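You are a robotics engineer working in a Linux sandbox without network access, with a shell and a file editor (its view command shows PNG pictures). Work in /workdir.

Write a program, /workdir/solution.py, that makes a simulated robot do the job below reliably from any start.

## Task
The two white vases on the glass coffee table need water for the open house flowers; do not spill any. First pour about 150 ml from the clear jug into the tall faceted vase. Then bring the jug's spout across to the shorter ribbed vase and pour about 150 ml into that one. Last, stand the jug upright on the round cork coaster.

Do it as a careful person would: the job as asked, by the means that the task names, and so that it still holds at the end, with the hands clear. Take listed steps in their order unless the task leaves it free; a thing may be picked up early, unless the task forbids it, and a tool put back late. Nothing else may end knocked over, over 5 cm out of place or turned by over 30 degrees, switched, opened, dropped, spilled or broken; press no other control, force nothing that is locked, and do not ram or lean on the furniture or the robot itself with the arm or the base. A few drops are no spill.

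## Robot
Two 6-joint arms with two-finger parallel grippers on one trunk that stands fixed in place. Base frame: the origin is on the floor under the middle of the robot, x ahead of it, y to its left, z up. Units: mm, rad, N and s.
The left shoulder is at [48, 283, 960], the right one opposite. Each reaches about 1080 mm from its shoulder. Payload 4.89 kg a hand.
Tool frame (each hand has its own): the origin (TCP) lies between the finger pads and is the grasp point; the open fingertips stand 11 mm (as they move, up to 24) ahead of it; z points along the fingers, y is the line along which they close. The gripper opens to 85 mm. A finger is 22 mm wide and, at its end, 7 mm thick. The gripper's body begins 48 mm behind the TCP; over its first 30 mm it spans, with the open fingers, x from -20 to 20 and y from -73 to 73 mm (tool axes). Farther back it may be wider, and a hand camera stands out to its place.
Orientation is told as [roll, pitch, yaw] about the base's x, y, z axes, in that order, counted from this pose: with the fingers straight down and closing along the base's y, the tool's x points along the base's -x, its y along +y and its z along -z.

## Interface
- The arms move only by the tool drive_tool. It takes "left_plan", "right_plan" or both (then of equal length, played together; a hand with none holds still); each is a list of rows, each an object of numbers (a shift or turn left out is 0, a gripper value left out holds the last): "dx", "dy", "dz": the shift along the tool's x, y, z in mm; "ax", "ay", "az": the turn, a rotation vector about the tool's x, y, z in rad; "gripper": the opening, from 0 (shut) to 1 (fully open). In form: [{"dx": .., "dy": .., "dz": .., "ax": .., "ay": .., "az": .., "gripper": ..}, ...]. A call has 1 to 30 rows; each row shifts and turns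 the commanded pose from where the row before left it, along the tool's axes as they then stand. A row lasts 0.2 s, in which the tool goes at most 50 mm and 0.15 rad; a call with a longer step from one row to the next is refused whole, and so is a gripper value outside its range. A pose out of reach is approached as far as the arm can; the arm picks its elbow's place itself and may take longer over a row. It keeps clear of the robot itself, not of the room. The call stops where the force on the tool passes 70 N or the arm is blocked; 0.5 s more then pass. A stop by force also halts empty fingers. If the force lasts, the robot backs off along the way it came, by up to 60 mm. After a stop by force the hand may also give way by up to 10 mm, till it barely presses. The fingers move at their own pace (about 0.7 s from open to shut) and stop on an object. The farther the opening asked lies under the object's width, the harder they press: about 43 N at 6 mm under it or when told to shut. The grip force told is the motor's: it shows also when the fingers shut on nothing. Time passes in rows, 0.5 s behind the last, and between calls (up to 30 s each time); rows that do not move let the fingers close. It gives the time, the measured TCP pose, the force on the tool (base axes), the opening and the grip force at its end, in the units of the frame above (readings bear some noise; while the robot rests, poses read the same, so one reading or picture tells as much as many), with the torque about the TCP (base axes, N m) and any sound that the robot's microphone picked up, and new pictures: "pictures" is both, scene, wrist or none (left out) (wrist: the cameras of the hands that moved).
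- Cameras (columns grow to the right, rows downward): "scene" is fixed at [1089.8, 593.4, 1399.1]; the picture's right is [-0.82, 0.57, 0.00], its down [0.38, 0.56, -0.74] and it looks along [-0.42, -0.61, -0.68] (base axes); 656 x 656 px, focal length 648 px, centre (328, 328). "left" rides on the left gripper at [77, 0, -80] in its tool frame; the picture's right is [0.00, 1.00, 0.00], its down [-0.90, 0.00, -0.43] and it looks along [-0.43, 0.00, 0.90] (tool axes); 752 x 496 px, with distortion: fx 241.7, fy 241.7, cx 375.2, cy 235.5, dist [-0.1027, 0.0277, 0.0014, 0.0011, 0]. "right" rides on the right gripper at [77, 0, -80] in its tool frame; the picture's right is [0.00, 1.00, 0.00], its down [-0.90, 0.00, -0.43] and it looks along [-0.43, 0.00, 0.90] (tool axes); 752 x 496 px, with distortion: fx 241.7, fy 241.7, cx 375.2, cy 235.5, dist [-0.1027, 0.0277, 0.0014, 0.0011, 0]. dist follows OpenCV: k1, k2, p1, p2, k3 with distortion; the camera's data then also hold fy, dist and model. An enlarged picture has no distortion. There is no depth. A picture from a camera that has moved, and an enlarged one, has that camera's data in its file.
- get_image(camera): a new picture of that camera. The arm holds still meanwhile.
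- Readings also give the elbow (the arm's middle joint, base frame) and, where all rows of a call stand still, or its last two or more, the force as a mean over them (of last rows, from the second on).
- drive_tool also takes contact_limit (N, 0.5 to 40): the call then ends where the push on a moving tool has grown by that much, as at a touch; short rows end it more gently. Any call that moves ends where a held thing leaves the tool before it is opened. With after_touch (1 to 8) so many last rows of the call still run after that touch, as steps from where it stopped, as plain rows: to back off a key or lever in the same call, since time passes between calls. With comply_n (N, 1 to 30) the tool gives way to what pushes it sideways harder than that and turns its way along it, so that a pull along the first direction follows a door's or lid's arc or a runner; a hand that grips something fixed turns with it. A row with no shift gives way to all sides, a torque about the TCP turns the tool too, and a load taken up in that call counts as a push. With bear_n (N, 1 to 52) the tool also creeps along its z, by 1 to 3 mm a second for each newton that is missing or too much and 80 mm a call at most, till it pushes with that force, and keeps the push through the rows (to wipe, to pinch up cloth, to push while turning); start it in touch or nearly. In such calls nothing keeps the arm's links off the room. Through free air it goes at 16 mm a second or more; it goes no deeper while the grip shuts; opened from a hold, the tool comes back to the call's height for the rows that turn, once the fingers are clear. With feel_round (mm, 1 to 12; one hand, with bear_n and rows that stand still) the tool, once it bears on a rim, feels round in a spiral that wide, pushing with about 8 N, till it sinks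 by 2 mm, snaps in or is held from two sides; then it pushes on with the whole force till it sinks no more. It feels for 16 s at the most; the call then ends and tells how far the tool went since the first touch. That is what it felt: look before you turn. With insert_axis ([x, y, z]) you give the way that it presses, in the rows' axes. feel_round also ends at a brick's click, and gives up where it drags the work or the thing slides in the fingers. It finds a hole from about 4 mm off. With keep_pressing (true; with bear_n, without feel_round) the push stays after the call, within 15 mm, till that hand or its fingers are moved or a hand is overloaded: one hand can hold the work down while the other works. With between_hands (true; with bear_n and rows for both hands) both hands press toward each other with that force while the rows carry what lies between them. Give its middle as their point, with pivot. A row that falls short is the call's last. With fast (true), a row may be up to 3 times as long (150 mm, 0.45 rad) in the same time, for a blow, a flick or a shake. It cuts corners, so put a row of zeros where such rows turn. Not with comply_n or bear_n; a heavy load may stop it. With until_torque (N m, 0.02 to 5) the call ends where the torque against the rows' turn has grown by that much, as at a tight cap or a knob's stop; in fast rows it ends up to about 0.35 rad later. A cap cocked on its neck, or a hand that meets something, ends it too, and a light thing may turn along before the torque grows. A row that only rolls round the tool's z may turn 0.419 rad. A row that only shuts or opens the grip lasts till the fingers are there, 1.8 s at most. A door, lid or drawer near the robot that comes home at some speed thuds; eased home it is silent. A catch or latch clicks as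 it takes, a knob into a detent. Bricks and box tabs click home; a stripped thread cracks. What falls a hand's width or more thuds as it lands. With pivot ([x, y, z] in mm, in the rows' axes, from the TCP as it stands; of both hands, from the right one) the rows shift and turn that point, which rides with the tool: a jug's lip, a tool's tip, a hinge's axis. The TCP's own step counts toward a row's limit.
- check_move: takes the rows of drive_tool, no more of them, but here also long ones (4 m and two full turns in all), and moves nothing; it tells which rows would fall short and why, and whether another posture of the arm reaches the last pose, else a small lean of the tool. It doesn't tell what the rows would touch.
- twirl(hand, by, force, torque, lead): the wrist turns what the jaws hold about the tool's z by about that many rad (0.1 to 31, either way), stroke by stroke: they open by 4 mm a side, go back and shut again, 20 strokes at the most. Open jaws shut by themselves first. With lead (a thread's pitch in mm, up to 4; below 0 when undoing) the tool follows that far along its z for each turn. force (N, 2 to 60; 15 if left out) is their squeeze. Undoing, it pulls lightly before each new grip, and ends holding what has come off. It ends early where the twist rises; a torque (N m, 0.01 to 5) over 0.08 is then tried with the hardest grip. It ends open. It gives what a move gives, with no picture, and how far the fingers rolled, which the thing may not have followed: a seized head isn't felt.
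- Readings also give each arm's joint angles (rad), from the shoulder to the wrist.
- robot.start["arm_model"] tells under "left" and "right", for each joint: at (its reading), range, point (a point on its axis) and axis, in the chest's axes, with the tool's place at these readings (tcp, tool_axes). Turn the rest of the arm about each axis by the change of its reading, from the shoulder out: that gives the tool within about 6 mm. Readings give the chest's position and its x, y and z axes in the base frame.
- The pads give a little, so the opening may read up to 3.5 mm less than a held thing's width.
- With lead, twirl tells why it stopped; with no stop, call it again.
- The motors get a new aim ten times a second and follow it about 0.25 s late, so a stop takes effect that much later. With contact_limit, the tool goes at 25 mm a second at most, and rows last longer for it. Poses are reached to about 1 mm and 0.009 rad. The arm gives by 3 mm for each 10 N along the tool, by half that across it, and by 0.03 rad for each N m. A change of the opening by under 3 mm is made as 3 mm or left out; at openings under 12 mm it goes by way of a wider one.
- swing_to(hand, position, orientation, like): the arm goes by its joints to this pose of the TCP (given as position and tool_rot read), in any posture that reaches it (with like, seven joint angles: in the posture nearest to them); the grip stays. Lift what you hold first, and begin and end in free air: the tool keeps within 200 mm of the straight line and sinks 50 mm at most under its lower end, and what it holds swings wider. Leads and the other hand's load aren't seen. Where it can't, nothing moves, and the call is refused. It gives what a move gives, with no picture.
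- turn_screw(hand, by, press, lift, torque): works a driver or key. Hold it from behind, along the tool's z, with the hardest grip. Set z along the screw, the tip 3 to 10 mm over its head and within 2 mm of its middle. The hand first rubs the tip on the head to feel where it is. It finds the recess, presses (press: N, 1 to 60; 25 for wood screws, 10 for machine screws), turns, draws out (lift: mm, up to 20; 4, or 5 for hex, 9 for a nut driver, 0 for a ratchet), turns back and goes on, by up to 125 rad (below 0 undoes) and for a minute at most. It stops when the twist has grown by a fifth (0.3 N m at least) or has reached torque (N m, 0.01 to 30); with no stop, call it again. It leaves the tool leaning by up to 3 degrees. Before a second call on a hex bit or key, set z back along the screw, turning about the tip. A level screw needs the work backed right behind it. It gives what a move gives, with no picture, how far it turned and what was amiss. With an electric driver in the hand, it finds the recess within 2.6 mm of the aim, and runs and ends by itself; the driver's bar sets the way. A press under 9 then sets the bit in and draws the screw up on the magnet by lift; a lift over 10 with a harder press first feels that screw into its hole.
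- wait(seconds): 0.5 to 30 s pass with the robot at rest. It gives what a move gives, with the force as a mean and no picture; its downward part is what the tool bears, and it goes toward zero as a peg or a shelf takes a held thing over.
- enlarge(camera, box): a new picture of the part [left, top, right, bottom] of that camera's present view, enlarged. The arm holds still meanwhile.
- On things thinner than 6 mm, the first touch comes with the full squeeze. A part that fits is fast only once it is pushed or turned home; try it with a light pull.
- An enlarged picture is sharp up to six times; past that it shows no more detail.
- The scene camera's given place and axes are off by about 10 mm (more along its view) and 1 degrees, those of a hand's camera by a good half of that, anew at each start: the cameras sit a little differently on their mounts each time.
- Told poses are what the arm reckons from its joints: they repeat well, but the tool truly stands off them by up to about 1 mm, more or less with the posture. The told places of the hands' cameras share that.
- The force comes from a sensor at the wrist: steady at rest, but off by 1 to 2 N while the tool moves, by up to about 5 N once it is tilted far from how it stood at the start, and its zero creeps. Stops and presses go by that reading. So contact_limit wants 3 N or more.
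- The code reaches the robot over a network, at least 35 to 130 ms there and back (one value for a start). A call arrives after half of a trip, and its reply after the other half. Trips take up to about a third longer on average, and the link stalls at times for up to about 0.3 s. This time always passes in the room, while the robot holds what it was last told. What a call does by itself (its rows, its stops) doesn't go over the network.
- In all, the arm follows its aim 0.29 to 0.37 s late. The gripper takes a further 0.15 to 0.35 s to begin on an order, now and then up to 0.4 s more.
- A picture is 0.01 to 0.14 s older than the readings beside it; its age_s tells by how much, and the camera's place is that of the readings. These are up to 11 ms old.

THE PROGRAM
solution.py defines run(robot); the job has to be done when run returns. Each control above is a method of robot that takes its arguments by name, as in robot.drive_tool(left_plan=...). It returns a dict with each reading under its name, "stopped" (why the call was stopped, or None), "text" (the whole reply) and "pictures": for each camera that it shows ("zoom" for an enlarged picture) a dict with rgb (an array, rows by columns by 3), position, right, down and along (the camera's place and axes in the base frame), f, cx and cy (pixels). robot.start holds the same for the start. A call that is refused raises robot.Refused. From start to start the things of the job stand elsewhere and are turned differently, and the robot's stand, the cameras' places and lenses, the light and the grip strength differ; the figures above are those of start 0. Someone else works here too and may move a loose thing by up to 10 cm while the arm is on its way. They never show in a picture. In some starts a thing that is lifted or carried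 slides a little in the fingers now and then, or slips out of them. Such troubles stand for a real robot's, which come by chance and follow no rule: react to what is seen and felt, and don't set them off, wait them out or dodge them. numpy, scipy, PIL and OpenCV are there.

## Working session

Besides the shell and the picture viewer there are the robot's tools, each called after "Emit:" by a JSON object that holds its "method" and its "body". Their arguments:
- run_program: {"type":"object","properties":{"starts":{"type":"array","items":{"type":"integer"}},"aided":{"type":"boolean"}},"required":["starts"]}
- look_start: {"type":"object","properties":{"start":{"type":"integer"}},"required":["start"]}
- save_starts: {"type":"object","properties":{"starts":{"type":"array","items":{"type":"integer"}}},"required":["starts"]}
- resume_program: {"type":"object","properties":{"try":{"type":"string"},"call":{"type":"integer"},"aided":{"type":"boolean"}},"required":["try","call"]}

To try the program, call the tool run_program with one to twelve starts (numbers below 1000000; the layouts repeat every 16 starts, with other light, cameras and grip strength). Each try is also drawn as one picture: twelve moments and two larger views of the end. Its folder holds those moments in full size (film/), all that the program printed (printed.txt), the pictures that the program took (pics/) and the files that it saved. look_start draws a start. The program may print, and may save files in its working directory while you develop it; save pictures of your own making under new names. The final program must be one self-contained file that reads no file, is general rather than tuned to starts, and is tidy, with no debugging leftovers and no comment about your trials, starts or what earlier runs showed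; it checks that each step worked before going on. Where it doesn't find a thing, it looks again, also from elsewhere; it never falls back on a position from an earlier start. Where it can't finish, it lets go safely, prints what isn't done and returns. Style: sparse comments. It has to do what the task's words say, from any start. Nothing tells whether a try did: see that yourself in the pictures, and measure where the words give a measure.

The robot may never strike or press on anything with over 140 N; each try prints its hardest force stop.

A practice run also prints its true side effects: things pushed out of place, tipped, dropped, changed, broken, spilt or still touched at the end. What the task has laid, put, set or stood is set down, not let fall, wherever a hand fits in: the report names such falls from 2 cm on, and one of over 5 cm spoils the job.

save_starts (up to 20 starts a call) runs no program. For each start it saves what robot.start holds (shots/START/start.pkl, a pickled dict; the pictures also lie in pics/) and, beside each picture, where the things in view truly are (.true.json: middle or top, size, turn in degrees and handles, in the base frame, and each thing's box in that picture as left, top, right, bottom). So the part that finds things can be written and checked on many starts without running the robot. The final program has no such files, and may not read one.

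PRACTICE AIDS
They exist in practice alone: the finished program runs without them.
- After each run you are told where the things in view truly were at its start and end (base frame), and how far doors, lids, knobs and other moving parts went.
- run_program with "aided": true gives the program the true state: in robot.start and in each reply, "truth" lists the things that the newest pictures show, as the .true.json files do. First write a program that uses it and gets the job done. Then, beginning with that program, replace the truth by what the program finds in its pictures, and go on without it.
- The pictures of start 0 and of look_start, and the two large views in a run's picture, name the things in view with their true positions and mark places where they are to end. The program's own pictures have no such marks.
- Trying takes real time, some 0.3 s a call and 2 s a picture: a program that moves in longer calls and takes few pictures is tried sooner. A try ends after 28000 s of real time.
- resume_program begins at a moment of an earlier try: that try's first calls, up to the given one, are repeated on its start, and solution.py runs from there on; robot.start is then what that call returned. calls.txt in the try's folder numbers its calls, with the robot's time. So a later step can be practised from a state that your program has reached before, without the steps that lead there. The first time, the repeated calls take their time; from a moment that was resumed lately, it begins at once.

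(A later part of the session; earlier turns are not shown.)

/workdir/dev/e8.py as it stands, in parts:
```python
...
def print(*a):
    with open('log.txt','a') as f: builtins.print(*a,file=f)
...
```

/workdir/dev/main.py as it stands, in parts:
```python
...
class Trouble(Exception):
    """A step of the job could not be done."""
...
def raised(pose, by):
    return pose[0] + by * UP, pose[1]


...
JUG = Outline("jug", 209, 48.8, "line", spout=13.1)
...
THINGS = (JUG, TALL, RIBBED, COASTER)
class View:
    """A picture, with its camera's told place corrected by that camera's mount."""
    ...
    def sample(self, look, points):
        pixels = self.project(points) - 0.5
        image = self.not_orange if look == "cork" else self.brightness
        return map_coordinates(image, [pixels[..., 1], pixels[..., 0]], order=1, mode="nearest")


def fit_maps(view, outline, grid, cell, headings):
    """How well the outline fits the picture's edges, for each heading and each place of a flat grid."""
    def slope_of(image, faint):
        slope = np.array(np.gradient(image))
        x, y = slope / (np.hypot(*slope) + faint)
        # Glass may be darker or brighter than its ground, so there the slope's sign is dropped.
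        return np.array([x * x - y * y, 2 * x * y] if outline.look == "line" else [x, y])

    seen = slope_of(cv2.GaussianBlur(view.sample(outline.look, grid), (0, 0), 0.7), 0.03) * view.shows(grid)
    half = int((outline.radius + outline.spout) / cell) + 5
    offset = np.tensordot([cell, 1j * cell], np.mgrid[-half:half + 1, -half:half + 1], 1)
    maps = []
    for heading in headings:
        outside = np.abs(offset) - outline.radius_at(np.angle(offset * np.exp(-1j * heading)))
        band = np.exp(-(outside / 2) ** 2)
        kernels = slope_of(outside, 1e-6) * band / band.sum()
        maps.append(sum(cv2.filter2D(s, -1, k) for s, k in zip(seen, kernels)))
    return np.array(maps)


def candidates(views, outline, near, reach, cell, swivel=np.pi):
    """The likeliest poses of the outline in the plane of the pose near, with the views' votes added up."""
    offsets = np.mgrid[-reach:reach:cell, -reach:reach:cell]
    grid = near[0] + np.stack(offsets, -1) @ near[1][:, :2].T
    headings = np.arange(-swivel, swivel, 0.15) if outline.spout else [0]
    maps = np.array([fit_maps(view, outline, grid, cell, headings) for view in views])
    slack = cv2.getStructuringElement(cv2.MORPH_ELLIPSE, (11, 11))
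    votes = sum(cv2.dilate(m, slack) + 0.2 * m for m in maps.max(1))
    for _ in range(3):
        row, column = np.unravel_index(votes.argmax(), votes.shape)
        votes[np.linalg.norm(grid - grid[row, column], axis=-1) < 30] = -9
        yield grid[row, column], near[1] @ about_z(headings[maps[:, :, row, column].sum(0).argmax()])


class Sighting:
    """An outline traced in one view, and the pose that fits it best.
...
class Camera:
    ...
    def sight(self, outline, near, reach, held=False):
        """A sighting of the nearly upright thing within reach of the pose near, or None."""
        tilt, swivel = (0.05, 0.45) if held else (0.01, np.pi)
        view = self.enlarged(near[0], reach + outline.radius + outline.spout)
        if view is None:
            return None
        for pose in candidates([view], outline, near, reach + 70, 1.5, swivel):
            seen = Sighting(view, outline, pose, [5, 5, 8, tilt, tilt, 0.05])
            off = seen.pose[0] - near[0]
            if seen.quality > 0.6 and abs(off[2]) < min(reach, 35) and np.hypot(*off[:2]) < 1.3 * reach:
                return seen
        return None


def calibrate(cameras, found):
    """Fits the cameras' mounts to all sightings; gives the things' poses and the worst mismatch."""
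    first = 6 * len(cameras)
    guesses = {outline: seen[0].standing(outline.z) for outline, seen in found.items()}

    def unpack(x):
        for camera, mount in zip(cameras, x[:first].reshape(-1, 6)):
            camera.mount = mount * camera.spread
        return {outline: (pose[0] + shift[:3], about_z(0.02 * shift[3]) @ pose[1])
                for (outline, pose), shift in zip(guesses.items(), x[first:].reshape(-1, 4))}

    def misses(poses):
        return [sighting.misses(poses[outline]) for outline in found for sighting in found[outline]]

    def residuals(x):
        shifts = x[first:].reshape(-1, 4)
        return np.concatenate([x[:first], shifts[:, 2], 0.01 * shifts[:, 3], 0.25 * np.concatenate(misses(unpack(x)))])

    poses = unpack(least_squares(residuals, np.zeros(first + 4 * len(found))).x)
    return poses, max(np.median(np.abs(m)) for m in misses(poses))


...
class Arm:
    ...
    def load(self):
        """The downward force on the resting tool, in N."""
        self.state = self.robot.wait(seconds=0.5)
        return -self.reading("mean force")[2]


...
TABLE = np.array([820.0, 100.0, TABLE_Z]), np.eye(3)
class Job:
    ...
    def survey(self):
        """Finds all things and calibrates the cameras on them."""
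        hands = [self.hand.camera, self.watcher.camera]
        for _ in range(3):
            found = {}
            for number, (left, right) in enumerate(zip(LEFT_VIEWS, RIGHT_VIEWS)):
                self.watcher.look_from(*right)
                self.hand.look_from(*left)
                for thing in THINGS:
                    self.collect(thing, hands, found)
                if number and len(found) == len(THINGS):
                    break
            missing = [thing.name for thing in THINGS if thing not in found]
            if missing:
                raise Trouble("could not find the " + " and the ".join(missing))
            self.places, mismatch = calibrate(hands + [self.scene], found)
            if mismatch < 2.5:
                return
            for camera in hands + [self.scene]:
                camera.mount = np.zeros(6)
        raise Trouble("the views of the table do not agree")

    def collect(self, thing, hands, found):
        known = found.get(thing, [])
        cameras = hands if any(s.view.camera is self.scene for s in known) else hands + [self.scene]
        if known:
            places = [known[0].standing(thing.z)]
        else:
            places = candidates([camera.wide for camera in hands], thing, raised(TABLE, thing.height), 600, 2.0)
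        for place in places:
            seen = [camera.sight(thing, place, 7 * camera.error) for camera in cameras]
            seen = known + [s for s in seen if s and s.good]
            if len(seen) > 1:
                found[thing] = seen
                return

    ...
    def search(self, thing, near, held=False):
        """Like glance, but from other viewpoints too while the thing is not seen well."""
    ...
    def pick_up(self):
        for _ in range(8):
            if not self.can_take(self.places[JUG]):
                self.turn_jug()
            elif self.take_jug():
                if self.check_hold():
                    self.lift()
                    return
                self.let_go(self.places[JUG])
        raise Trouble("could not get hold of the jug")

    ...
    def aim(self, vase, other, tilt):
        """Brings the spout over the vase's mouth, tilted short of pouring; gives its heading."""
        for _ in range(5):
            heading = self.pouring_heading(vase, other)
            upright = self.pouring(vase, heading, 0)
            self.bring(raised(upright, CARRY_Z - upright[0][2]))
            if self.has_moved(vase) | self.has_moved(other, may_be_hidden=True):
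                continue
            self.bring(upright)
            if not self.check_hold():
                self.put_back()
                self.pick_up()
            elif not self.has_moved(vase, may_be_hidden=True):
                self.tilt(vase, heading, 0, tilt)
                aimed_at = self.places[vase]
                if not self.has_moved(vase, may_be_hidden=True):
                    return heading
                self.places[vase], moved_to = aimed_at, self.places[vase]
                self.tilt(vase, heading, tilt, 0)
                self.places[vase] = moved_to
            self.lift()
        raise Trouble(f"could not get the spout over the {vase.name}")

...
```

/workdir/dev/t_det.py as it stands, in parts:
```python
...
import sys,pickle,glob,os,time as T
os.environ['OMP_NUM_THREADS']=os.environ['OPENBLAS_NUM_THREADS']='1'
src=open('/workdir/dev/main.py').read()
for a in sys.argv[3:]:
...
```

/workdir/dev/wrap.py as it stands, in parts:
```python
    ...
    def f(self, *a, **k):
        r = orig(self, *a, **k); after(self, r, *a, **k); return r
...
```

```bash
cd /workdir && for d in 018_start52 018_start53 018_start54 018_start55 018_start56 021_start75 025_start60 024_start104; do echo == $d; grep -E "^(place|MOVED)" runs/$d/log.txt | cut -c1-110; done
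```

```text
== 018_start52
place jug [681.  229.1 669.6] [   0.     0.  -173.7] ERR [-0.63 -1.32  0.58] 0.3
place tall faceted vase [1016.3   13.3  740. ] [ 0.   0.  -3.6] ERR [-0.66  0.29 -0.97] 
place ribbed vase [921.5 -97.6 657.1] [ 0.   0.  -5.6] ERR [-0.47  0.36  0.12] 
place coaster [ 708.3 -284.   466.2] [0.  0.  0.9] ERR [0.27 1.01 0.18] 
MOVED jug [680.4 226.2 669.6] [  0.    0.  106.5]
MOVED jug [ 717.8 -284.1  675.2] [ 0.   0.  55.3]
== 018_start53
place jug [653.9 228.7 669.8] [ 0.   0.  89.9] ERR [-0.13 -1.75  0.8 ] -0.1
place tall faceted vase [940.9 186.5 740.7] [0.  0.  4.4] ERR [-0.08 -0.48 -0.33] 
place ribbed vase [845.8  75.3 657. ] [ 0.   0.  -5.4] ERR [-0.19 -0.7  -0.01] 
place coaster [620.9 -84.1 464.9] [0.  0.  3.7] ERR [-0.14 -1.14 -1.11] 
MOVED jug [623.1 -84.1 673.9] [ 0.   0.  54.6]
== 018_start54
place jug [600.1 180.  669.7] [ 0.   0.  89.7] ERR [ 1.15 -0.54  0.67] -0.3
place tall faceted vase [886.2 137.4 740.7] [0. 0. 3.] ERR [ 0.15  0.44 -0.34] 
place ribbed vase [791.2  26.6 656.8] [0.  0.  4.7] ERR [ 0.2   0.55 -0.21] 
place coaster [570.4 -39.3 465.3] [ 0.   0.  -4.1] ERR [ 1.38  0.69 -0.73] 
MOVED jug [573.5 -38.5 674.3] [ 0.   0.  45.3]
== 018_start55
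place jug [755.1 320.9 670.2] [  0.    0.  162.8] ERR [ 0.55 -1.29  1.18] -0.2
place tall faceted vase [1044.5   83.3  741.6] [ 0.   0.  -6.2] ERR [-0.47  1.33  0.65] 
place ribbed vase [918.6 -65.3 658.3] [ 0.   0.  -8.4] ERR [0.6  1.74 1.28] 
place coaster [ 700.1 -182.9  465.6] [0.  0.  5.8] ERR [ 2.06  1.14 -0.43] 
MOVED jug [753.5 319.7 670.2] [  0.    0.  106.3]
== 018_start56
place jug [715.7 232.6 669.9] [ 0.   0.  89.5] ERR [0.66 2.09 0.89] -0.5
place tall faceted vase [1002.1  188.6  741.7] [0.  0.  2.9] ERR [0.12 1.6  0.65] 
place ribbed vase [906.5  78.1 658.1] [ 0.   0.  -3.5] ERR [-0.5   2.15  1.14] 
place coaster [679.4 -17.4 464.4] [0.  0.  0.8] ERR [-0.61  2.6  -1.62] 
MOVED jug [681.1 -16.6 673.4] [ 0.   0.  54.7]
== 021_start75
place jug [730.6 351.  670. ] [ 0.   0.  90.2] ERR [ 0.58 -1.46  1.02] 0.2
place tall faceted vase [1016.8  308.7  741.5] [ 0.   0.  -4.7] ERR [-0.23 -0.34  0.46] 
place ribbed vase [922.  197.6 657.5] [ 0.   0.  -7.7] ERR [ 0.04 -0.42  0.53] 
place coaster [706.8  91.3 465.3] [0.  0.  0.8] ERR [ 0.75 -0.65 -0.72] 
MOVED jug [732.8 349.3 670. ] [ 0.   0.  89.3]
== 025_start60
place jug [727.2 229.4 669.8] [ 0.   0.  90.5] ERR [ 0.19 -1.14  0.83] 0.5
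place tall faceted vase [1013.3  188.5  741.3] [0.  0.  5.4] ERR [-0.73  1.5   0.27] 
place ribbed vase [919.1  77.1 657.4] [ 0.   0.  -6.3] ERR [0.1  1.14 0.37] 
place coaster [708.8 -68.4 465.3] [0.  0.  3.8] ERR [ 1.81  0.56 -0.74] 
MOVED coaster [700.2 -54.6 465.3] [0.  0.  3.9]
== 024_start104
place jug [716.3 232.  669.6] [ 0.  0. 90.]
place tall faceted vase [1002.9  188.2  741.6] [0.  0.  3.6]
place ribbed vase [907.8  77.3 657.5] [0.  0.  2.5]
place coaster [680.6 -18.1 464.3] [ 0.   0.  -0.4]
MOVED coaster [675.2 -11.2 464.3] [0.  0.  0.2]
```

```bash
cd /workdir && for d in runs/026_* runs/027_*; do echo "$d $(awk '/^calib/{exit} /sight/{printf "%s:%s:%s ", substr($3,1,1), substr($2,1,1), ($3=="tall"?$6:$5)}' $d/log.txt | sed 's/:\[[^ ]*//g')"; done | cut -c6-; head -24 runs/026_start115/log.txt | cut -c1-130
```

```text
026_start115 j:l:NONE j:r:NONE j:s:NONE j:l:1.0 j:r:0.9 j:s:0.78 t:l:0.98 t:r:0.95 t:s:0.96 r:l:0.96 r:r:0.97 r:s:0.82 c:l:1.0 c:r:1.0 c:s:0.82 j:l:0.65 j:r:NONE t:l:1.0 t:r:0.87 r:l:0.99 r:r:0.8 c:l:1.0 c:r:1.0 
026_start116 j:l:1.0 j:r:1.0 j:s:0.83 t:l:0.99 t:r:1.0 t:s:1.0 r:l:1.0 r:r:1.0 r:s:0.84 c:l:1.0 c:r:1.0 c:s:0.84 j:l:0.99 j:r:0.97 t:l:1.0 t:r:0.99 r:l:0.88 r:r:0.92 c:l:1.0 c:r:NONE 
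026_start135 j:l:1.0 j:r:0.98 j:s:NONE t:l:0.99 t:r:0.99 t:s:NONE r:l:1.0 r:r:1.0 r:s:0.8 c:l:1.0 c:r:1.0 c:s:NONE j:l:1.0 j:r:0.96 j:s:NONE t:l:1.0 t:r:0.98 t:s:NONE r:l:0.93 r:r:0.9 c:l:1.0 c:r:1.0 c:s:NONE 
026_start148 j:l:1.0 j:r:0.99 j:s:0.98 t:l:0.98 t:r:1.0 t:s:1.0 r:l:1.0 r:r:1.0 r:s:NONE c:l:1.0 c:r:1.0 c:s:1.0 j:l:0.98 j:r:0.98 t:l:0.95 t:r:1.0 r:l:0.96 r:r:0.94 r:s:1.0 c:l:1.0 c:r:NONE 
026_start149 j:l:1.0 j:r:0.98 j:s:0.98 t:l:1.0 t:r:1.0 t:s:1.0 r:l:1.0 r:r:0.99 r:s:0.9 c:l:1.0 c:r:1.0 c:s:1.0 j:l:1.0 j:r:0.96 t:l:1.0 t:r:1.0 r:l:0.98 r:r:0.87 c:l:1.0 c:r:1.0 
026_start62 j:l:1.0 j:r:1.0 j:s:0.95 t:l:1.0 t:r:1.0 t:s:1.0 r:l:1.0 r:r:0.97 r:s:0.92 c:l:0.92 c:r:1.0 c:s:0.98 j:l:0.95 j:r:0.98 t:l:1.0 t:r:1.0 r:l:0.98 r:r:0.89 c:l:0.79 c:r:1.0 
026_start63 j:l:0.98 j:r:0.99 j:s:0.88 t:l:0.96 t:r:0.99 t:s:0.83 r:l:0.98 r:r:0.94 r:s:0.81 c:l:1.0 c:r:1.0 c:s:1.0 j:l:1.0 j:r:0.94 t:l:1.0 t:r:0.96 r:l:0.98 r:r:0.9 c:l:0.9 c:r:1.0 
026_start83 j:l:1.0 j:r:0.92 j:s:0.79 t:l:0.99 t:r:0.79 t:s:0.94 r:l:0.93 r:r:0.98 r:s:0.86 c:l:1.0 c:r:1.0 c:s:0.86 j:l:0.72 j:r:NONE t:l:1.0 t:r:0.88 r:l:0.98 r:r:0.82 c:l:1.0 c:r:1.0 
026_start96 j:l:1.0 j:r:0.96 j:s:NONE t:l:1.0 t:r:0.98 t:s:1.0 r:l:0.99 r:r:0.98 r:s:NONE c:l:1.0 c:r:1.0 c:s:0.67 j:l:0.97 j:r:0.96 j:s:NONE t:l:1.0 t:r:0.99 r:l:0.89 r:r:0.88 r:s:NONE c:l:1.0 c:r:1.0 c:s:0.67 
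026_start99 j:l:NONE j:r:NONE j:s:NONE j:l:1.0 j:r:0.92 j:s:0.92 t:l:1.0 t:r:0.96 t:s:1.0 r:l:0.93 r:r:0.98 r:s:0.92 c:l:1.0 c:r:1.0 c:s:0.74 j:l:0.68 j:r:0.78 t:l:1.0 t:r:1.0 r:l:0.99 r:r:0.89 c:l:1.0 c:r:1.0 c:s:1.0 
027_start64 j:l:1.0 j:r:0.98 j:s:0.84 t:l:0.99 t:r:0.96 t:s:0.92 r:l:1.0 r:r:0.97 r:s:0.84 c:l:1.0 c:r:1.0 c:s:1.0 j:l:0.96 j:r:0.94 t:l:1.0 t:r:0.98 r:l:0.91 r:r:0.83 c:l:1.0 c:r:1.0 
027_start65 j:l:0.98 j:r:1.0 j:s:0.97 t:l:1.0 t:r:1.0 t:s:1.0 r:l:0.98 r:r:0.95 r:s:1.0 c:l:1.0 c:r:1.0 c:s:0.82 j:l:0.99 j:r:0.97 t:l:1.0 t:r:1.0 r:l:0.92 r:r:0.88 c:l:1.0 c:r:1.0 
027_start66 j:l:NONE j:r:NONE j:s:NONE j:l:0.95 j:r:0.91 j:s:0.86 t:l:1.0 t:r:1.0 t:s:1.0 r:l:1.0 r:r:0.9 r:s:1.0 c:l:1.0 c:r:1.0 c:s:0.9 j:l:0.98 j:r:0.97 t:l:1.0 t:r:1.0 r:l:1.0 r:r:0.82 c:l:1.0 c:r:1.0 
027_start67 j:l:NONE j:r:NONE j:s:NONE j:l:0.99 j:r:0.91 j:s:0.93 t:l:1.0 t:r:0.78 t:s:1.0 r:l:0.98 r:r:0.98 r:s:0.88 c:l:1.0 c:r:NONE c:s:1.0 j:l:0.72 j:r:0.78 t:l:1.0 t:r:1.0 r:l:1.0 r:r:0.93 c:l:1.0 c:r:1.0 
027_start68 j:l:0.97 j:r:0.98 j:s:NONE t:l:1.0 t:r:1.0 t:s:NONE r:l:1.0 r:r:1.0 r:s:NONE c:l:1.0 c:r:1.0 c:s:0.77 j:l:1.0 j:r:0.97 j:s:NONE t:l:0.9 t:r:0.98 t:s:1.0 r:l:0.9 r:r:0.94 r:s:1.0 c:l:1.0 c:r:NONE c:s:1.0 
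027_start71 j:l:NONE j:r:NONE j:s:NONE j:l:1.0 j:r:0.95 j:s:0.98 t:l:1.0 t:r:1.0 t:s:1.0 r:l:1.0 r:r:1.0 r:s:1.0 c:l:1.0 c:r:1.0 c:s:1.0 j:l:1.0 j:r:0.92 t:l:1.0 t:r:1.0 r:l:0.92 r:r:0.89 c:l:1.0 c:r:1.0 
027_start72 j:l:1.0 j:r:1.0 j:s:0.92 t:l:1.0 t:r:0.98 t:s:1.0 r:l:1.0 r:r:0.96 r:s:1.0 c:l:1.0 c:r:1.0 c:s:0.8 j:l:1.0 j:r:0.98 t:l:1.0 t:r:1.0 r:l:0.96 r:r:0.88 c:l:1.0 c:r:1.0 
027_start73 j:l:0.98 j:r:0.99 j:s:0.88 t:l:0.97 t:r:0.98 t:s:1.0 r:l:1.0 r:r:0.84 r:s:1.0 c:l:1.0 c:r:1.0 c:s:1.0 j:l:0.99 j:r:1.0 t:l:1.0 t:r:0.98 r:l:1.0 r:r:0.84 c:l:1.0 c:r:1.0 
027_start76 j:l:0.98 j:r:1.0 j:s:0.99 t:l:0.99 t:r:1.0 t:s:1.0 r:l:1.0 r:r:0.96 r:s:1.0 c:l:1.0 c:r:1.0 c:s:1.0 j:l:0.99 j:r:0.98 t:l:1.0 t:r:1.0 r:l:0.92 r:r:0.85 c:l:1.0 c:r:1.0 
027_start77 j:l:NONE j:r:NONE j:s:NONE j:l:0.99 j:r:0.94 j:s:0.98 t:l:1.0 t:r:0.98 t:s:1.0 r:l:0.99 r:r:1.0 r:s:1.0 c:l:1.0 c:r:1.0 c:s:1.0 j:l:1.0 j:r:0.8 t:l:1.0 t:r:1.0 r:l:0.96 r:r:0.87 c:l:1.0 c:r:1.0 
   sight left jug 28.0 NONE
   sight right jug 28.0 NONE
   sight scene jug 84.0 NONE
   sight left jug 28.0 1.0 [-2.73 -2.07  3.37] [-3.42 -0.93] [  0.4  -0.2 -78.4]
   sight right jug 28.0 0.9 [6.32 2.95 0.03] [6.32 2.98] [  0.1   0.7 -77.9]
   sight scene jug 84.0 0.78 [ 9.25 14.09 -4.63] [14.48 10.17] [ -1.    0.1 -77.8]
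   sight left tall f 28.0 0.98 [-3.21 -0.89  6.27] [ 0.22 -2.54] [-0.3 -0.1  0. ]
   sight right tall f 28.0 0.95 [ 8.12  6.55 -5.31] [5.32 3.17] [ 0.2 -0.1 -0.1]
   sight scene tall f 84.0 0.96 [9.51 4.52 1.52] [8.45 5.19] [-0.1 -0.2  0. ]
   sight left ribbed 28.0 0.96 [-2.89  0.63  9.56] [-1.54 -3.07] [0.4 0.8 0.1]
   sight right ribbed 28.0 0.97 [ 7.52  5.86 -0.18] [7.49 5.79] [ 1.8  2.6 -0.1]
   sight scene ribbed 84.0 0.82 [25.84  2.93 18.42] [10.28  7.52] [-0.5 -2.8 -0.2]
   sight left coaste 28.0 1.0 [-1.89 -1.6   4.63] [-2.9  -3.22] [-1.8  0.7 -0.1]
   sight right coaste 28.0 1.0 [  5.79   9.07 -15.76] [8.6  5.62] [0.9 0.9 0. ]
   sight scene coaste 84.0 0.82 [14.73 10.08  2.66] [12.3  10.44] [ 0.2  1.7 -0.1]
   sight left jug 28.0 0.65 [-0.65  7.67  4.26] [-1.26  8.  ] [ -0.1  -0.3 -78.5]
   sight right jug 28.0 NONE
   sight left tall f 28.0 1.0 [-4.63  9.13  1.82] [-3.23  7.83] [-0.1  0.3 -0. ]
   sight right tall f 28.0 0.87 [-4.37 -3.76 16.75] [ 3.28 15.09] [2.5 2.2 0.1]
   sight left ribbed 28.0 0.99 [-3.9  13.81  6.33] [-2.28  8.98] [2.6 1.4 0.3]
   sight right ribbed 28.0 0.8 [6.35 9.06 7.12] [ 7.09 14.7 ] [ 0.6  4.3 -0.2]
   sight left coaste 28.0 1.0 [-3.57 11.78  1.97] [-3.93 10.6 ] [-2.   0.8 -0.2]
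   sight right coaste 28.0 1.0 [ 6.48 16.81 -7.86] [ 8.24 12.76] [ 2.   0.1 -0.1]
calib 0.85 {'jug': 'lrs', 'tall': 'lrslr', 'ribb': 'lrslr', 'coas': 'lrslr'} [1.35 1.83 7.92 0.02 0.44 0.3 ] [ 3.49 -2.76 -0.88  0
```

```bash
cd /workdir && ls runs/026_start115/pics | head -12; cat runs/026_start115/pics/$(ls runs/026_start115/pics | grep -m1 'left.json'); head -8 runs/026_start115/calls.txt | cut -c1-150
```

```text
000_left.json
000_left.png
000_right.json
000_right.png
000_scene.json
000_scene.png
002_right.json
002_right.png
005_left.json
005_left.png
006_zoom.json
006_zoom.png
{"position": [549.9, 402.7, 1145.1], "right": [-0.0009, 1.0, 0.0008], "down": [0.9027, 0.0005, 0.4303], "along": [0.4303, 0.0011, -0.9027], "f": 241.7, "cx": 375.2, "cy": 235.5, "fy": 241.7, "dist": [-0.1027, 0.0277, 0.0014, 0.0011, 0], "model": "radial", "age_s": 0.106}1 3.2 s drive_tool
2 3.2 s get_image
3 6.2 s drive_tool
4 6.2 s get_image
5 8.8 s enlarge
6 9.2 s enlarge
7 9.7 s enlarge
8 10.1 s enlarge
```

```bash
cd /workdir && cat > dev/t_rank.py <<'E'
import sys,glob,json,os,re
os.environ['OMP_NUM_THREADS']=os.environ['OPENBLAS_NUM_THREADS']='1'
src=open('/workdir/dev/main.py').read().replace("for _ in range(3):\n        row","for _ in range(8):\n        row")
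for a in sys.argv[1:]:
    x,y=a.split('=>'); assert x in src,x; src=src.replace(x,y)
exec(src); cv2.setNumThreads(1)
class C: mount=np.zeros(6)
def view(f):
    p=json.load(open(f)); p['rgb']=cv2.imread(f[:-4]+'png')[...,::-1]; p['position']=np.array(p['position']); return View(p,C)
def one(d):
    P={}
    for l in open(d+'/log.txt'):
        m=re.match(r'place ([a-z ]+) \[([^\]]*)\]',l)
        if m: P[m[1]]=np.array(m[2].split(),float)
    L=sorted(glob.glob(d+'/pics/*_left.json'))[1:3]; R=sorted(glob.glob(d+'/pics/*_right.json'))[1:3]; out=[]
    for l,r in zip(L,R):
        V=[view(l),view(r)]
        for o in THINGS:
            ds=[np.linalg.norm(p[0]-P[o.name]) for p in candidates(V,o,raised(TABLE,o.height),600,2.0)]
            out.append(next((i+1 for i,x in enumerate(ds) if x<22),9))
    return out
from multiprocessing import Pool
D=sorted(glob.glob('/workdir/runs/02[4-9]_*'))
with Pool() as P: o=np.array(P.map(one,D))
for d,r in zip(D,o):
    if r[:4].max()>1: print(d[-12:],r)
for k in range(8): print(THINGS[k%4].name,np.bincount(o[:,k],minlength=10)[1:])
E
time python3 dev/t_rank.py
```

```text
024_start105 [2 1 1 1 3 1 1 1]
024_start107 [4 1 1 1 2 4 1 1]
024_start109 [2 1 1 1 2 2 1 1]
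024_start113 [2 1 1 1 3 1 1 1]
024_start114 [3 1 1 1 3 1 1 1]
024_start115 [2 1 1 1 9 1 1 1]
025_start115 [2 1 1 1 9 1 1 1]
025_start131 [2 1 1 1 4 1 1 1]
025_start147 [2 1 1 1 5 1 1 1]
/025_start61 [2 1 1 1 2 4 1 1]
/025_start99 [2 1 1 1 9 1 1 1]
026_start115 [2 1 1 1 7 1 1 1]
/026_start99 [2 1 1 1 8 1 1 1]
/027_start66 [2 1 1 1 2 8 1 1]
/027_start67 [2 1 1 1 4 1 1 1]
/027_start71 [2 1 1 1 3 1 1 1]
/027_start77 [2 1 1 1 1 1 1 1]
jug [27 15  1  1  0  0  0  0  0]
tall faceted vase [44  0  0  0  0  0  0  0  0]
ribbed vase [44  0  0  0  0  0  0  0  0]
coaster [44  0  0  0  0  0  0  0  0]
jug [12 12  7  5  2  0  2  1  3]
tall faceted vase [39  1  0  2  0  0  1  1  0]
ribbed vase [44  0  0  0  0  0  0  0  0]
coaster [44  0  0  0  0  0  0  0  0]
real	2m48.195s
user	4m42.859s
sys	0m22.118s
```

```bash
cd /workdir && cat > dev/t_rank2.py <<'E'
import sys
s=open('/workdir/dev/t_rank.py').read(); exec(s[:s.index('def one')])
def one(d):
    m=re.search(r'place jug \[([^\]]*)\]',open(d+'/log.txt').read()); p=np.array(m[1].split(),float)
    L=sorted(glob.glob(d+'/pics/*_left.json'))[1:3]; R=sorted(glob.glob(d+'/pics/*_right.json'))[1:3]; out=[]
    near=raised(TABLE,JUG.height); grid=near[0]+np.stack(np.mgrid[-600:600:2.,-600:600:2.],-1)@near[1][:,:2].T
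    slack=cv2.getStructuringElement(cv2.MORPH_ELLIPSE,(11,11)); far=np.linalg.norm(grid-p,axis=-1)
    for l,r in zip(L,R):
        M=np.array([fit_maps(view(f),JUG,grid,2.,np.arange(-np.pi,np.pi,.3)).max(0) for f in (l,r)])
        D=np.array([cv2.dilate(m,slack)+.2*m for m in M])
        for votes in (D.sum(0),D.min(0),D.prod(0)):
            t=votes[far<15].max(); v=votes.copy(); v[far<30]=-9; k=1; first=None
            while k<9:
                i=np.unravel_index(v.argmax(),v.shape); first=first or (v[i],*grid[i][:2])
                if v[i]<t: break
                k+=1; v[np.linalg.norm(grid-grid[i],axis=-1)<30]=-9
            out.append((k,t,*first,*D[:,far<15].max(1)))
    return out
from multiprocessing import Pool
D=sorted(glob.glob('/workdir/runs/02[4-9]_*'))
with Pool() as P: o=np.array(P.map(one,D))
np.set_printoptions(precision=2,suppress=True,linewidth=170)
if len(sys.argv)==1:
  for d,r in zip(D,o):
    if r[0,0]>1: print(d[-12:],r[0],r[1,0])
print(sys.argv[1:])
for k in range(6): print(np.bincount(o[:,k,0].astype(int),minlength=10)[1:],np.percentile(o[:,k,1]/o[:,k,2],[0,10,50]))
E
time python3 dev/t_rank2.py; python3 dev/t_rank2.py '(0, 0), 0.7), 0.03)=>(0, 0), 0.3), 0.03)'; python3 dev/t_rank2.py '(0, 0), 0.7), 0.03)=>(0, 0), 0.7), 0.01)'
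```

```text
024_start105 [  2.     0.96   1.04 916.   156.     0.62   0.36] 4.0
024_start107 [  4.     0.84   1.03 926.   178.     0.58   0.28] 9.0
024_start109 [  2.     0.88   0.94 908.    28.     0.59   0.29] 9.0
024_start113 [  2.     0.88   0.92 942.    74.     0.55   0.34] 4.0
024_start114 [  3.     0.87   0.93 954.   190.     0.61   0.27] 9.0
024_start115 [  2.     1.01   1.03 776.    60.     0.72   0.3 ] 8.0
025_start115 [  2.     1.02   1.03 778.    62.     0.71   0.31] 4.0
025_start131 [  2.     0.96   1.   770.    68.     0.57   0.41] 3.0
025_start147 [  2.     0.96   1.05 772.    76.     0.59   0.41] 2.0
/025_start61 [  2.     0.76   0.85 902.    28.     0.51   0.29] 7.0
/025_start99 [  2.     1.02   1.06 776.    66.     0.64   0.39] 2.0
026_start115 [  2.     1.02   1.02 774.    60.     0.7    0.32] 4.0
/026_start99 [  2.     1.01   1.05 776.    66.     0.64   0.38] 2.0
/027_start66 [  3.     0.79   1.01 950.   188.     0.61   0.23] 9.0
/027_start67 [  2.     0.99   1.04 778.    74.     0.74   0.33] 4.0
/027_start77 [  2.     0.9    0.93 910.    28.     0.53   0.38] 2.0
[]
[28 13  2  1  0  0  0  0  0] [0.78 0.92 1.07]
[20 10  2  5  1  0  1  1  4] [0.5  0.65 0.98]
[24 16  1  2  1  0  0  0  0] [0.49 0.76 1.12]
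[13 11  7  5  2  0  3  1  2] [0.67 0.73 0.91]
[ 0  6  2  3  5  2  0  1 25] [0.39 0.47 0.62]
[ 3 13  8  4  3  3  2  1  7] [0.39 0.45 0.68]
['(0, 0), 0.7), 0.03)=>(0, 0), 0.3), 0.03)']
[41  3  0  0  0  0  0  0  0] [0.86 1.03 1.19]
[24  7  7  3  0  0  1  0  2] [0.56 0.71 1.09]
[33  9  2  0  0  0  0  0  0] [0.59 0.93 1.4 ]
[23 12  3  2  0  2  1  0  1] [0.72 0.82 1.03]
[ 1 10  2  4  1  0  1  1 24] [0.42 0.5  0.66]
[12 16  7  0  1  4  1  0  3] [0.45 0.56 0.85]
['(0, 0), 0.7), 0.03)=>(0, 0), 0.7), 0.01)']
[39  5  0  0  0  0  0  0  0] [0.88 1.   1.1 ]
[24 12  5  1  0  1  0  0  1] [0.65 0.81 1.03]
[34  9  1  0  0  0  0  0  0] [0.69 0.96 1.19]
[23  7  5  3  1  1  2  0  2] [0.71 0.8  1.02]
[11  8  3  3  3  2  1  0 13] [0.54 0.58 0.85]
[21  6  6  4  2  2  0  1  2] [0.48 0.59 0.93]
real	0m58.633s
user	1m46.973s
sys	0m1.184s
```

```bash
cd /workdir && for v in '(0, 0), 0.3), 0.01)' '(0, 0), 0.3), 0.005)' '(0, 0), 0.5), 0.01)'; do python3 dev/t_rank2.py "(0, 0), 0.7), 0.03)=>$v" | sed -n '1p;2p;5p'; done;  for v in '(0, 0), 0.3), 0.01)' '(0, 0), 0.5), 0.01)'; do python3 dev/t_det.py b jug "(0, 0), 0.7), 0.03)=>$v" | grep -v "^none"; done
```

```text
['(0, 0), 0.7), 0.03)=>(0, 0), 0.3), 0.01)']
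[42  2  0  0  0  0  0  0  0] [0.92 1.06 1.17]
[28  6  4  3  1  1  0  0  1] [0.73 0.83 1.08]
['(0, 0), 0.7), 0.03)=>(0, 0), 0.3), 0.005)']
[42  2  0  0  0  0  0  0  0] [0.92 1.05 1.12]
[29  5  3  3  2  0  0  1  1] [0.74 0.83 1.09]
['(0, 0), 0.7), 0.03)=>(0, 0), 0.5), 0.01)']
[42  2  0  0  0  0  0  0  0] [0.9  1.04 1.14]
[25  9  4  1  1  3  0  0  1] [0.72 0.82 1.05]
   good 59 pos [1.8  3.   5.21 5.48] head [0.24 0.48 0.68 0.73]
b ('left', False) n 66 none 0 bad 0 q [0.68 0.93 0.97] pos [1.8  3.06 5.48] head [0.24 0.48 0.73]
   good 180 pos [1.25 3.49 4.71 5.38] head [0.36 1.22 1.99 2.23]
b ('right', False) n 208 none 5 bad 0 q [0.73 0.92 0.96] pos [1.39 3.63 5.38] head [0.34 1.18 2.23]
   good 100 pos [2.48 5.2  6.45 6.64] head [0.61 1.43 2.1  2.22]
b ('right', True) n 134 none 3 bad 2 q [0.64 0.79 0.91] pos [2.41 5.16 7.1 ] head [0.66 2.37 5.6 ]
       25s60:37 jug 25 [0.63 1.17 7.38]
       25s63:65 jug 25 [0.68 0.97 8.  ]
   good 187 pos [ 2.59  8.69 18.46 18.63] head [0.51 1.12 2.32 2.77]
b ('scene', False) n 203 none 4 bad 0 q [0.76 0.82 0.9 ] pos [ 2.52  8.6  18.63] head [0.53 1.13 2.77]
   good 99 pos [ 4.92  8.47 13.83 15.5 ] head [0.45 1.47 3.73 3.97]
b ('scene', True) n 141 none 14 bad 5 q [0.72 0.8  0.86] pos [ 4.67  8.17 15.5 ] head [0.53 3.04 5.55]
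       25s115:42 jug 25 [ 0.73  9.18 -6.59]
       25s115:44 jug 60 [ 0.66  9.52 -6.54]
       25s115:46 jug 25 [ 0.72  9.21 -6.71]
       25s115:48 jug 60 [  0.68   9.62 -10.68]
       25s115:49 jug 60 [  0.63   9.56 -10.75]
false positives [0.73 0.75 0.76 0.76 0.77 0.77] ['25s147:65', '26s116:18', '25s115:72'] 0.44166666666666665
   good 59 pos [1.81 3.   5.21 5.48] head [0.24 0.48 0.68 0.73]
b ('left', False) n 66 none 0 bad 0 q [0.68 0.93 0.97] pos [1.8  3.06 5.48] head [0.24 0.49 0.73]
   good 180 pos [1.25 3.49 4.71 5.38] head [0.37 1.22 1.99 2.23]
b ('right', False) n 208 none 4 bad 0 q [0.73 0.91 0.96] pos [1.38 3.62 5.38] head [0.35 1.17 2.23]
   good 101 pos [2.46 5.2  6.45 6.64] head [0.58 1.43 2.1  2.22]
b ('right', True) n 134 none 3 bad 3 q [0.64 0.8  0.91] pos [2.42 5.16 7.11] head [0.66 2.44 5.6 ]
       25s60:37 jug 25 [0.63 1.17 7.38]
       25s63:49 jug 25 [0.65 0.18 8.08]
       25s63:65 jug 25 [0.68 0.97 8.  ]
   good 186 pos [ 2.56  8.45 18.46 18.63] head [0.51 1.13 2.32 2.65]
b ('scene', False) n 203 none 4 bad 0 q [0.76 0.82 0.91] pos [ 2.52  8.65 18.63] head [0.51 1.13 2.65]
   good 101 pos [ 4.91  8.42 13.77 15.5 ] head [0.44 1.46 3.97 5.15]
b ('scene', True) n 141 none 14 bad 4 q [0.71 0.8  0.86] pos [ 4.68  8.31 15.5 ] head [0.56 2.96 5.79]
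       25s115:42 jug 25 [ 0.73  9.18 -6.59]
       25s115:44 jug 60 [ 0.72  9.49 -6.58]
       25s115:48 jug 60 [  0.68   9.62 -10.68]
       25s115:49 jug 60 [  0.63   9.56 -10.75]
false positives [0.74 0.74 0.76 0.76 0.77 0.77] ['25s115:80', '25s115:72', '26s116:18'] 0.44166666666666665
```

```bash
cd /workdir && python3 - <<'E'
p='dev/main.py'; s=open(p).read()
def rep(a,b):
    global s
    assert s.count(a)==1,(s.count(a),a); s=s.replace(a,b)
def block(a,b,new):
    global s
    i=s.index(a); j=s.index(b,i); s=s[:i]+new+s[j:]
rep('''    def slope_of(image, faint):
        slope = np.array(np.gradient(image))
        x, y = slope / (np.hypot(*slope) + faint)''','''    def slope_of(image):
        slope = np.array(np.gradient(image))
        x, y = slope / (np.hypot(*slope) + 0.01)''')
rep("slope_of(cv2.GaussianBlur(view.sample(outline.look, grid), (0, 0), 0.7), 0.03)","slope_of(view.sample(outline.look, grid))")
rep("slope_of(outside, 1e-6)","slope_of(outside)")
rep("    for _ in range(3):\n        row","    for _ in range(5):\n        row")
block("        for pose in candidates([view], outline","\n\ndef calibrate",'''        best, quality = None, 0.6
        for pose in candidates([view], outline, near, reach + 70, 1.5, swivel):
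            seen = Sighting(view, outline, pose, [5, 5, 8, tilt, tilt, 0.05])
            off = seen.pose[0] - near[0]
            if seen.quality > quality and abs(off[2]) < min(reach, 35) and np.hypot(*off[:2]) < 1.3 * reach:
                best, quality = seen, seen.quality
                if best.good:
                    break
        return best
''')
block("            missing = [thing.name","    def collect",'''            missing = " and the ".join(thing.name for thing in THINGS if thing not in found)
            if not missing:
                self.places, mismatch = calibrate(hands + [self.scene], found)
                if mismatch < 2.5:
                    return
            for camera in hands + [self.scene]:
                camera.mount = np.zeros(6)
        raise Trouble(f"could not find the {missing}" if missing else "the views of the table do not agree")

''')
open(p,'w').write(s)
E
sed -i 's/range(3):\\n        row","for/range(5):\\n        row","for/' dev/t_rank.py; python3 dev/t_rank.py | tail -8; python3 dev/t_det.py a jug | grep -v ^none; python3 dev/t_det.py o other | grep -v ^none
```

```text
jug [42  2  0  0  0  0  0  0  0]
tall faceted vase [44  0  0  0  0  0  0  0  0]
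ribbed vase [44  0  0  0  0  0  0  0  0]
coaster [44  0  0  0  0  0  0  0  0]
jug [30  4  4  1  3  1  0  0  1]
tall faceted vase [40  2  0  1  0  0  0  1  0]
ribbed vase [44  0  0  0  0  0  0  0  0]
coaster [44  0  0  0  0  0  0  0  0]
   good 59 pos [1.8  3.   5.21 5.48] head [0.24 0.48 0.68 0.73]
a ('left', False) n 66 none 0 bad 0 q [0.68 0.93 0.97] pos [1.8  3.06 5.48] head [0.24 0.48 0.73]
   good 180 pos [1.25 3.49 4.71 5.38] head [0.35 1.22 1.99 2.23]
a ('right', False) n 208 none 5 bad 0 q [0.73 0.92 0.96] pos [1.39 3.62 5.38] head [0.34 1.18 2.23]
   good 100 pos [2.48 5.2  6.45 6.64] head [0.61 1.43 2.1  2.22]
a ('right', True) n 134 none 3 bad 2 q [0.64 0.79 0.91] pos [2.41 5.16 7.1 ] head [0.66 2.37 5.6 ]
       25s60:37 jug 25 [0.63 1.17 7.38]
       25s63:65 jug 25 [0.68 0.97 8.  ]
   good 187 pos [ 2.59  8.69 18.46 18.63] head [0.51 1.12 2.32 2.77]
a ('scene', False) n 203 none 4 bad 0 q [0.76 0.82 0.9 ] pos [ 2.52  8.6  18.63] head [0.53 1.13 2.77]
   good 99 pos [ 4.92  8.47 13.83 15.5 ] head [0.44 1.47 3.73 3.97]
a ('scene', True) n 141 none 14 bad 5 q [0.72 0.8  0.86] pos [ 4.67  8.17 15.5 ] head [0.52 3.04 5.55]
       25s115:42 jug 25 [ 0.73  9.18 -6.59]
       25s115:44 jug 60 [ 0.66  9.52 -6.54]
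       25s115:46 jug 25 [ 0.72  9.21 -6.71]
       25s115:48 jug 60 [  0.68   9.62 -10.68]
       25s115:49 jug 60 [  0.63   9.56 -10.75]
false positives [0.73 0.75 0.76 0.76 0.77 0.77] ['25s147:65', '25s115:72', '26s116:18'] 0.4583333333333333
   good 131 pos [1.56 3.34 4.47 4.99] head [0. 0. 0. 0.]
o ('left', False) n 132 none 0 bad 0 q [0.9  0.98 1.  ] pos [1.57 3.34 4.99] head [0. 0. 0.]
   good 237 pos [1.49 2.79 4.37 5.31] head [0. 0. 0. 0.]
o ('right', False) n 393 none 104 bad 0 q [0.64 0.82 0.94] pos [1.7  3.2  8.96] head [0. 0. 0.]
   good 265 pos [1.88 4.73 6.81 8.72] head [0. 0. 0. 0.]
o ('scene', False) n 355 none 62 bad 0 q [0.68 0.86 0.96] pos [ 1.94  4.92 17.82] head [0. 0. 0.]
```

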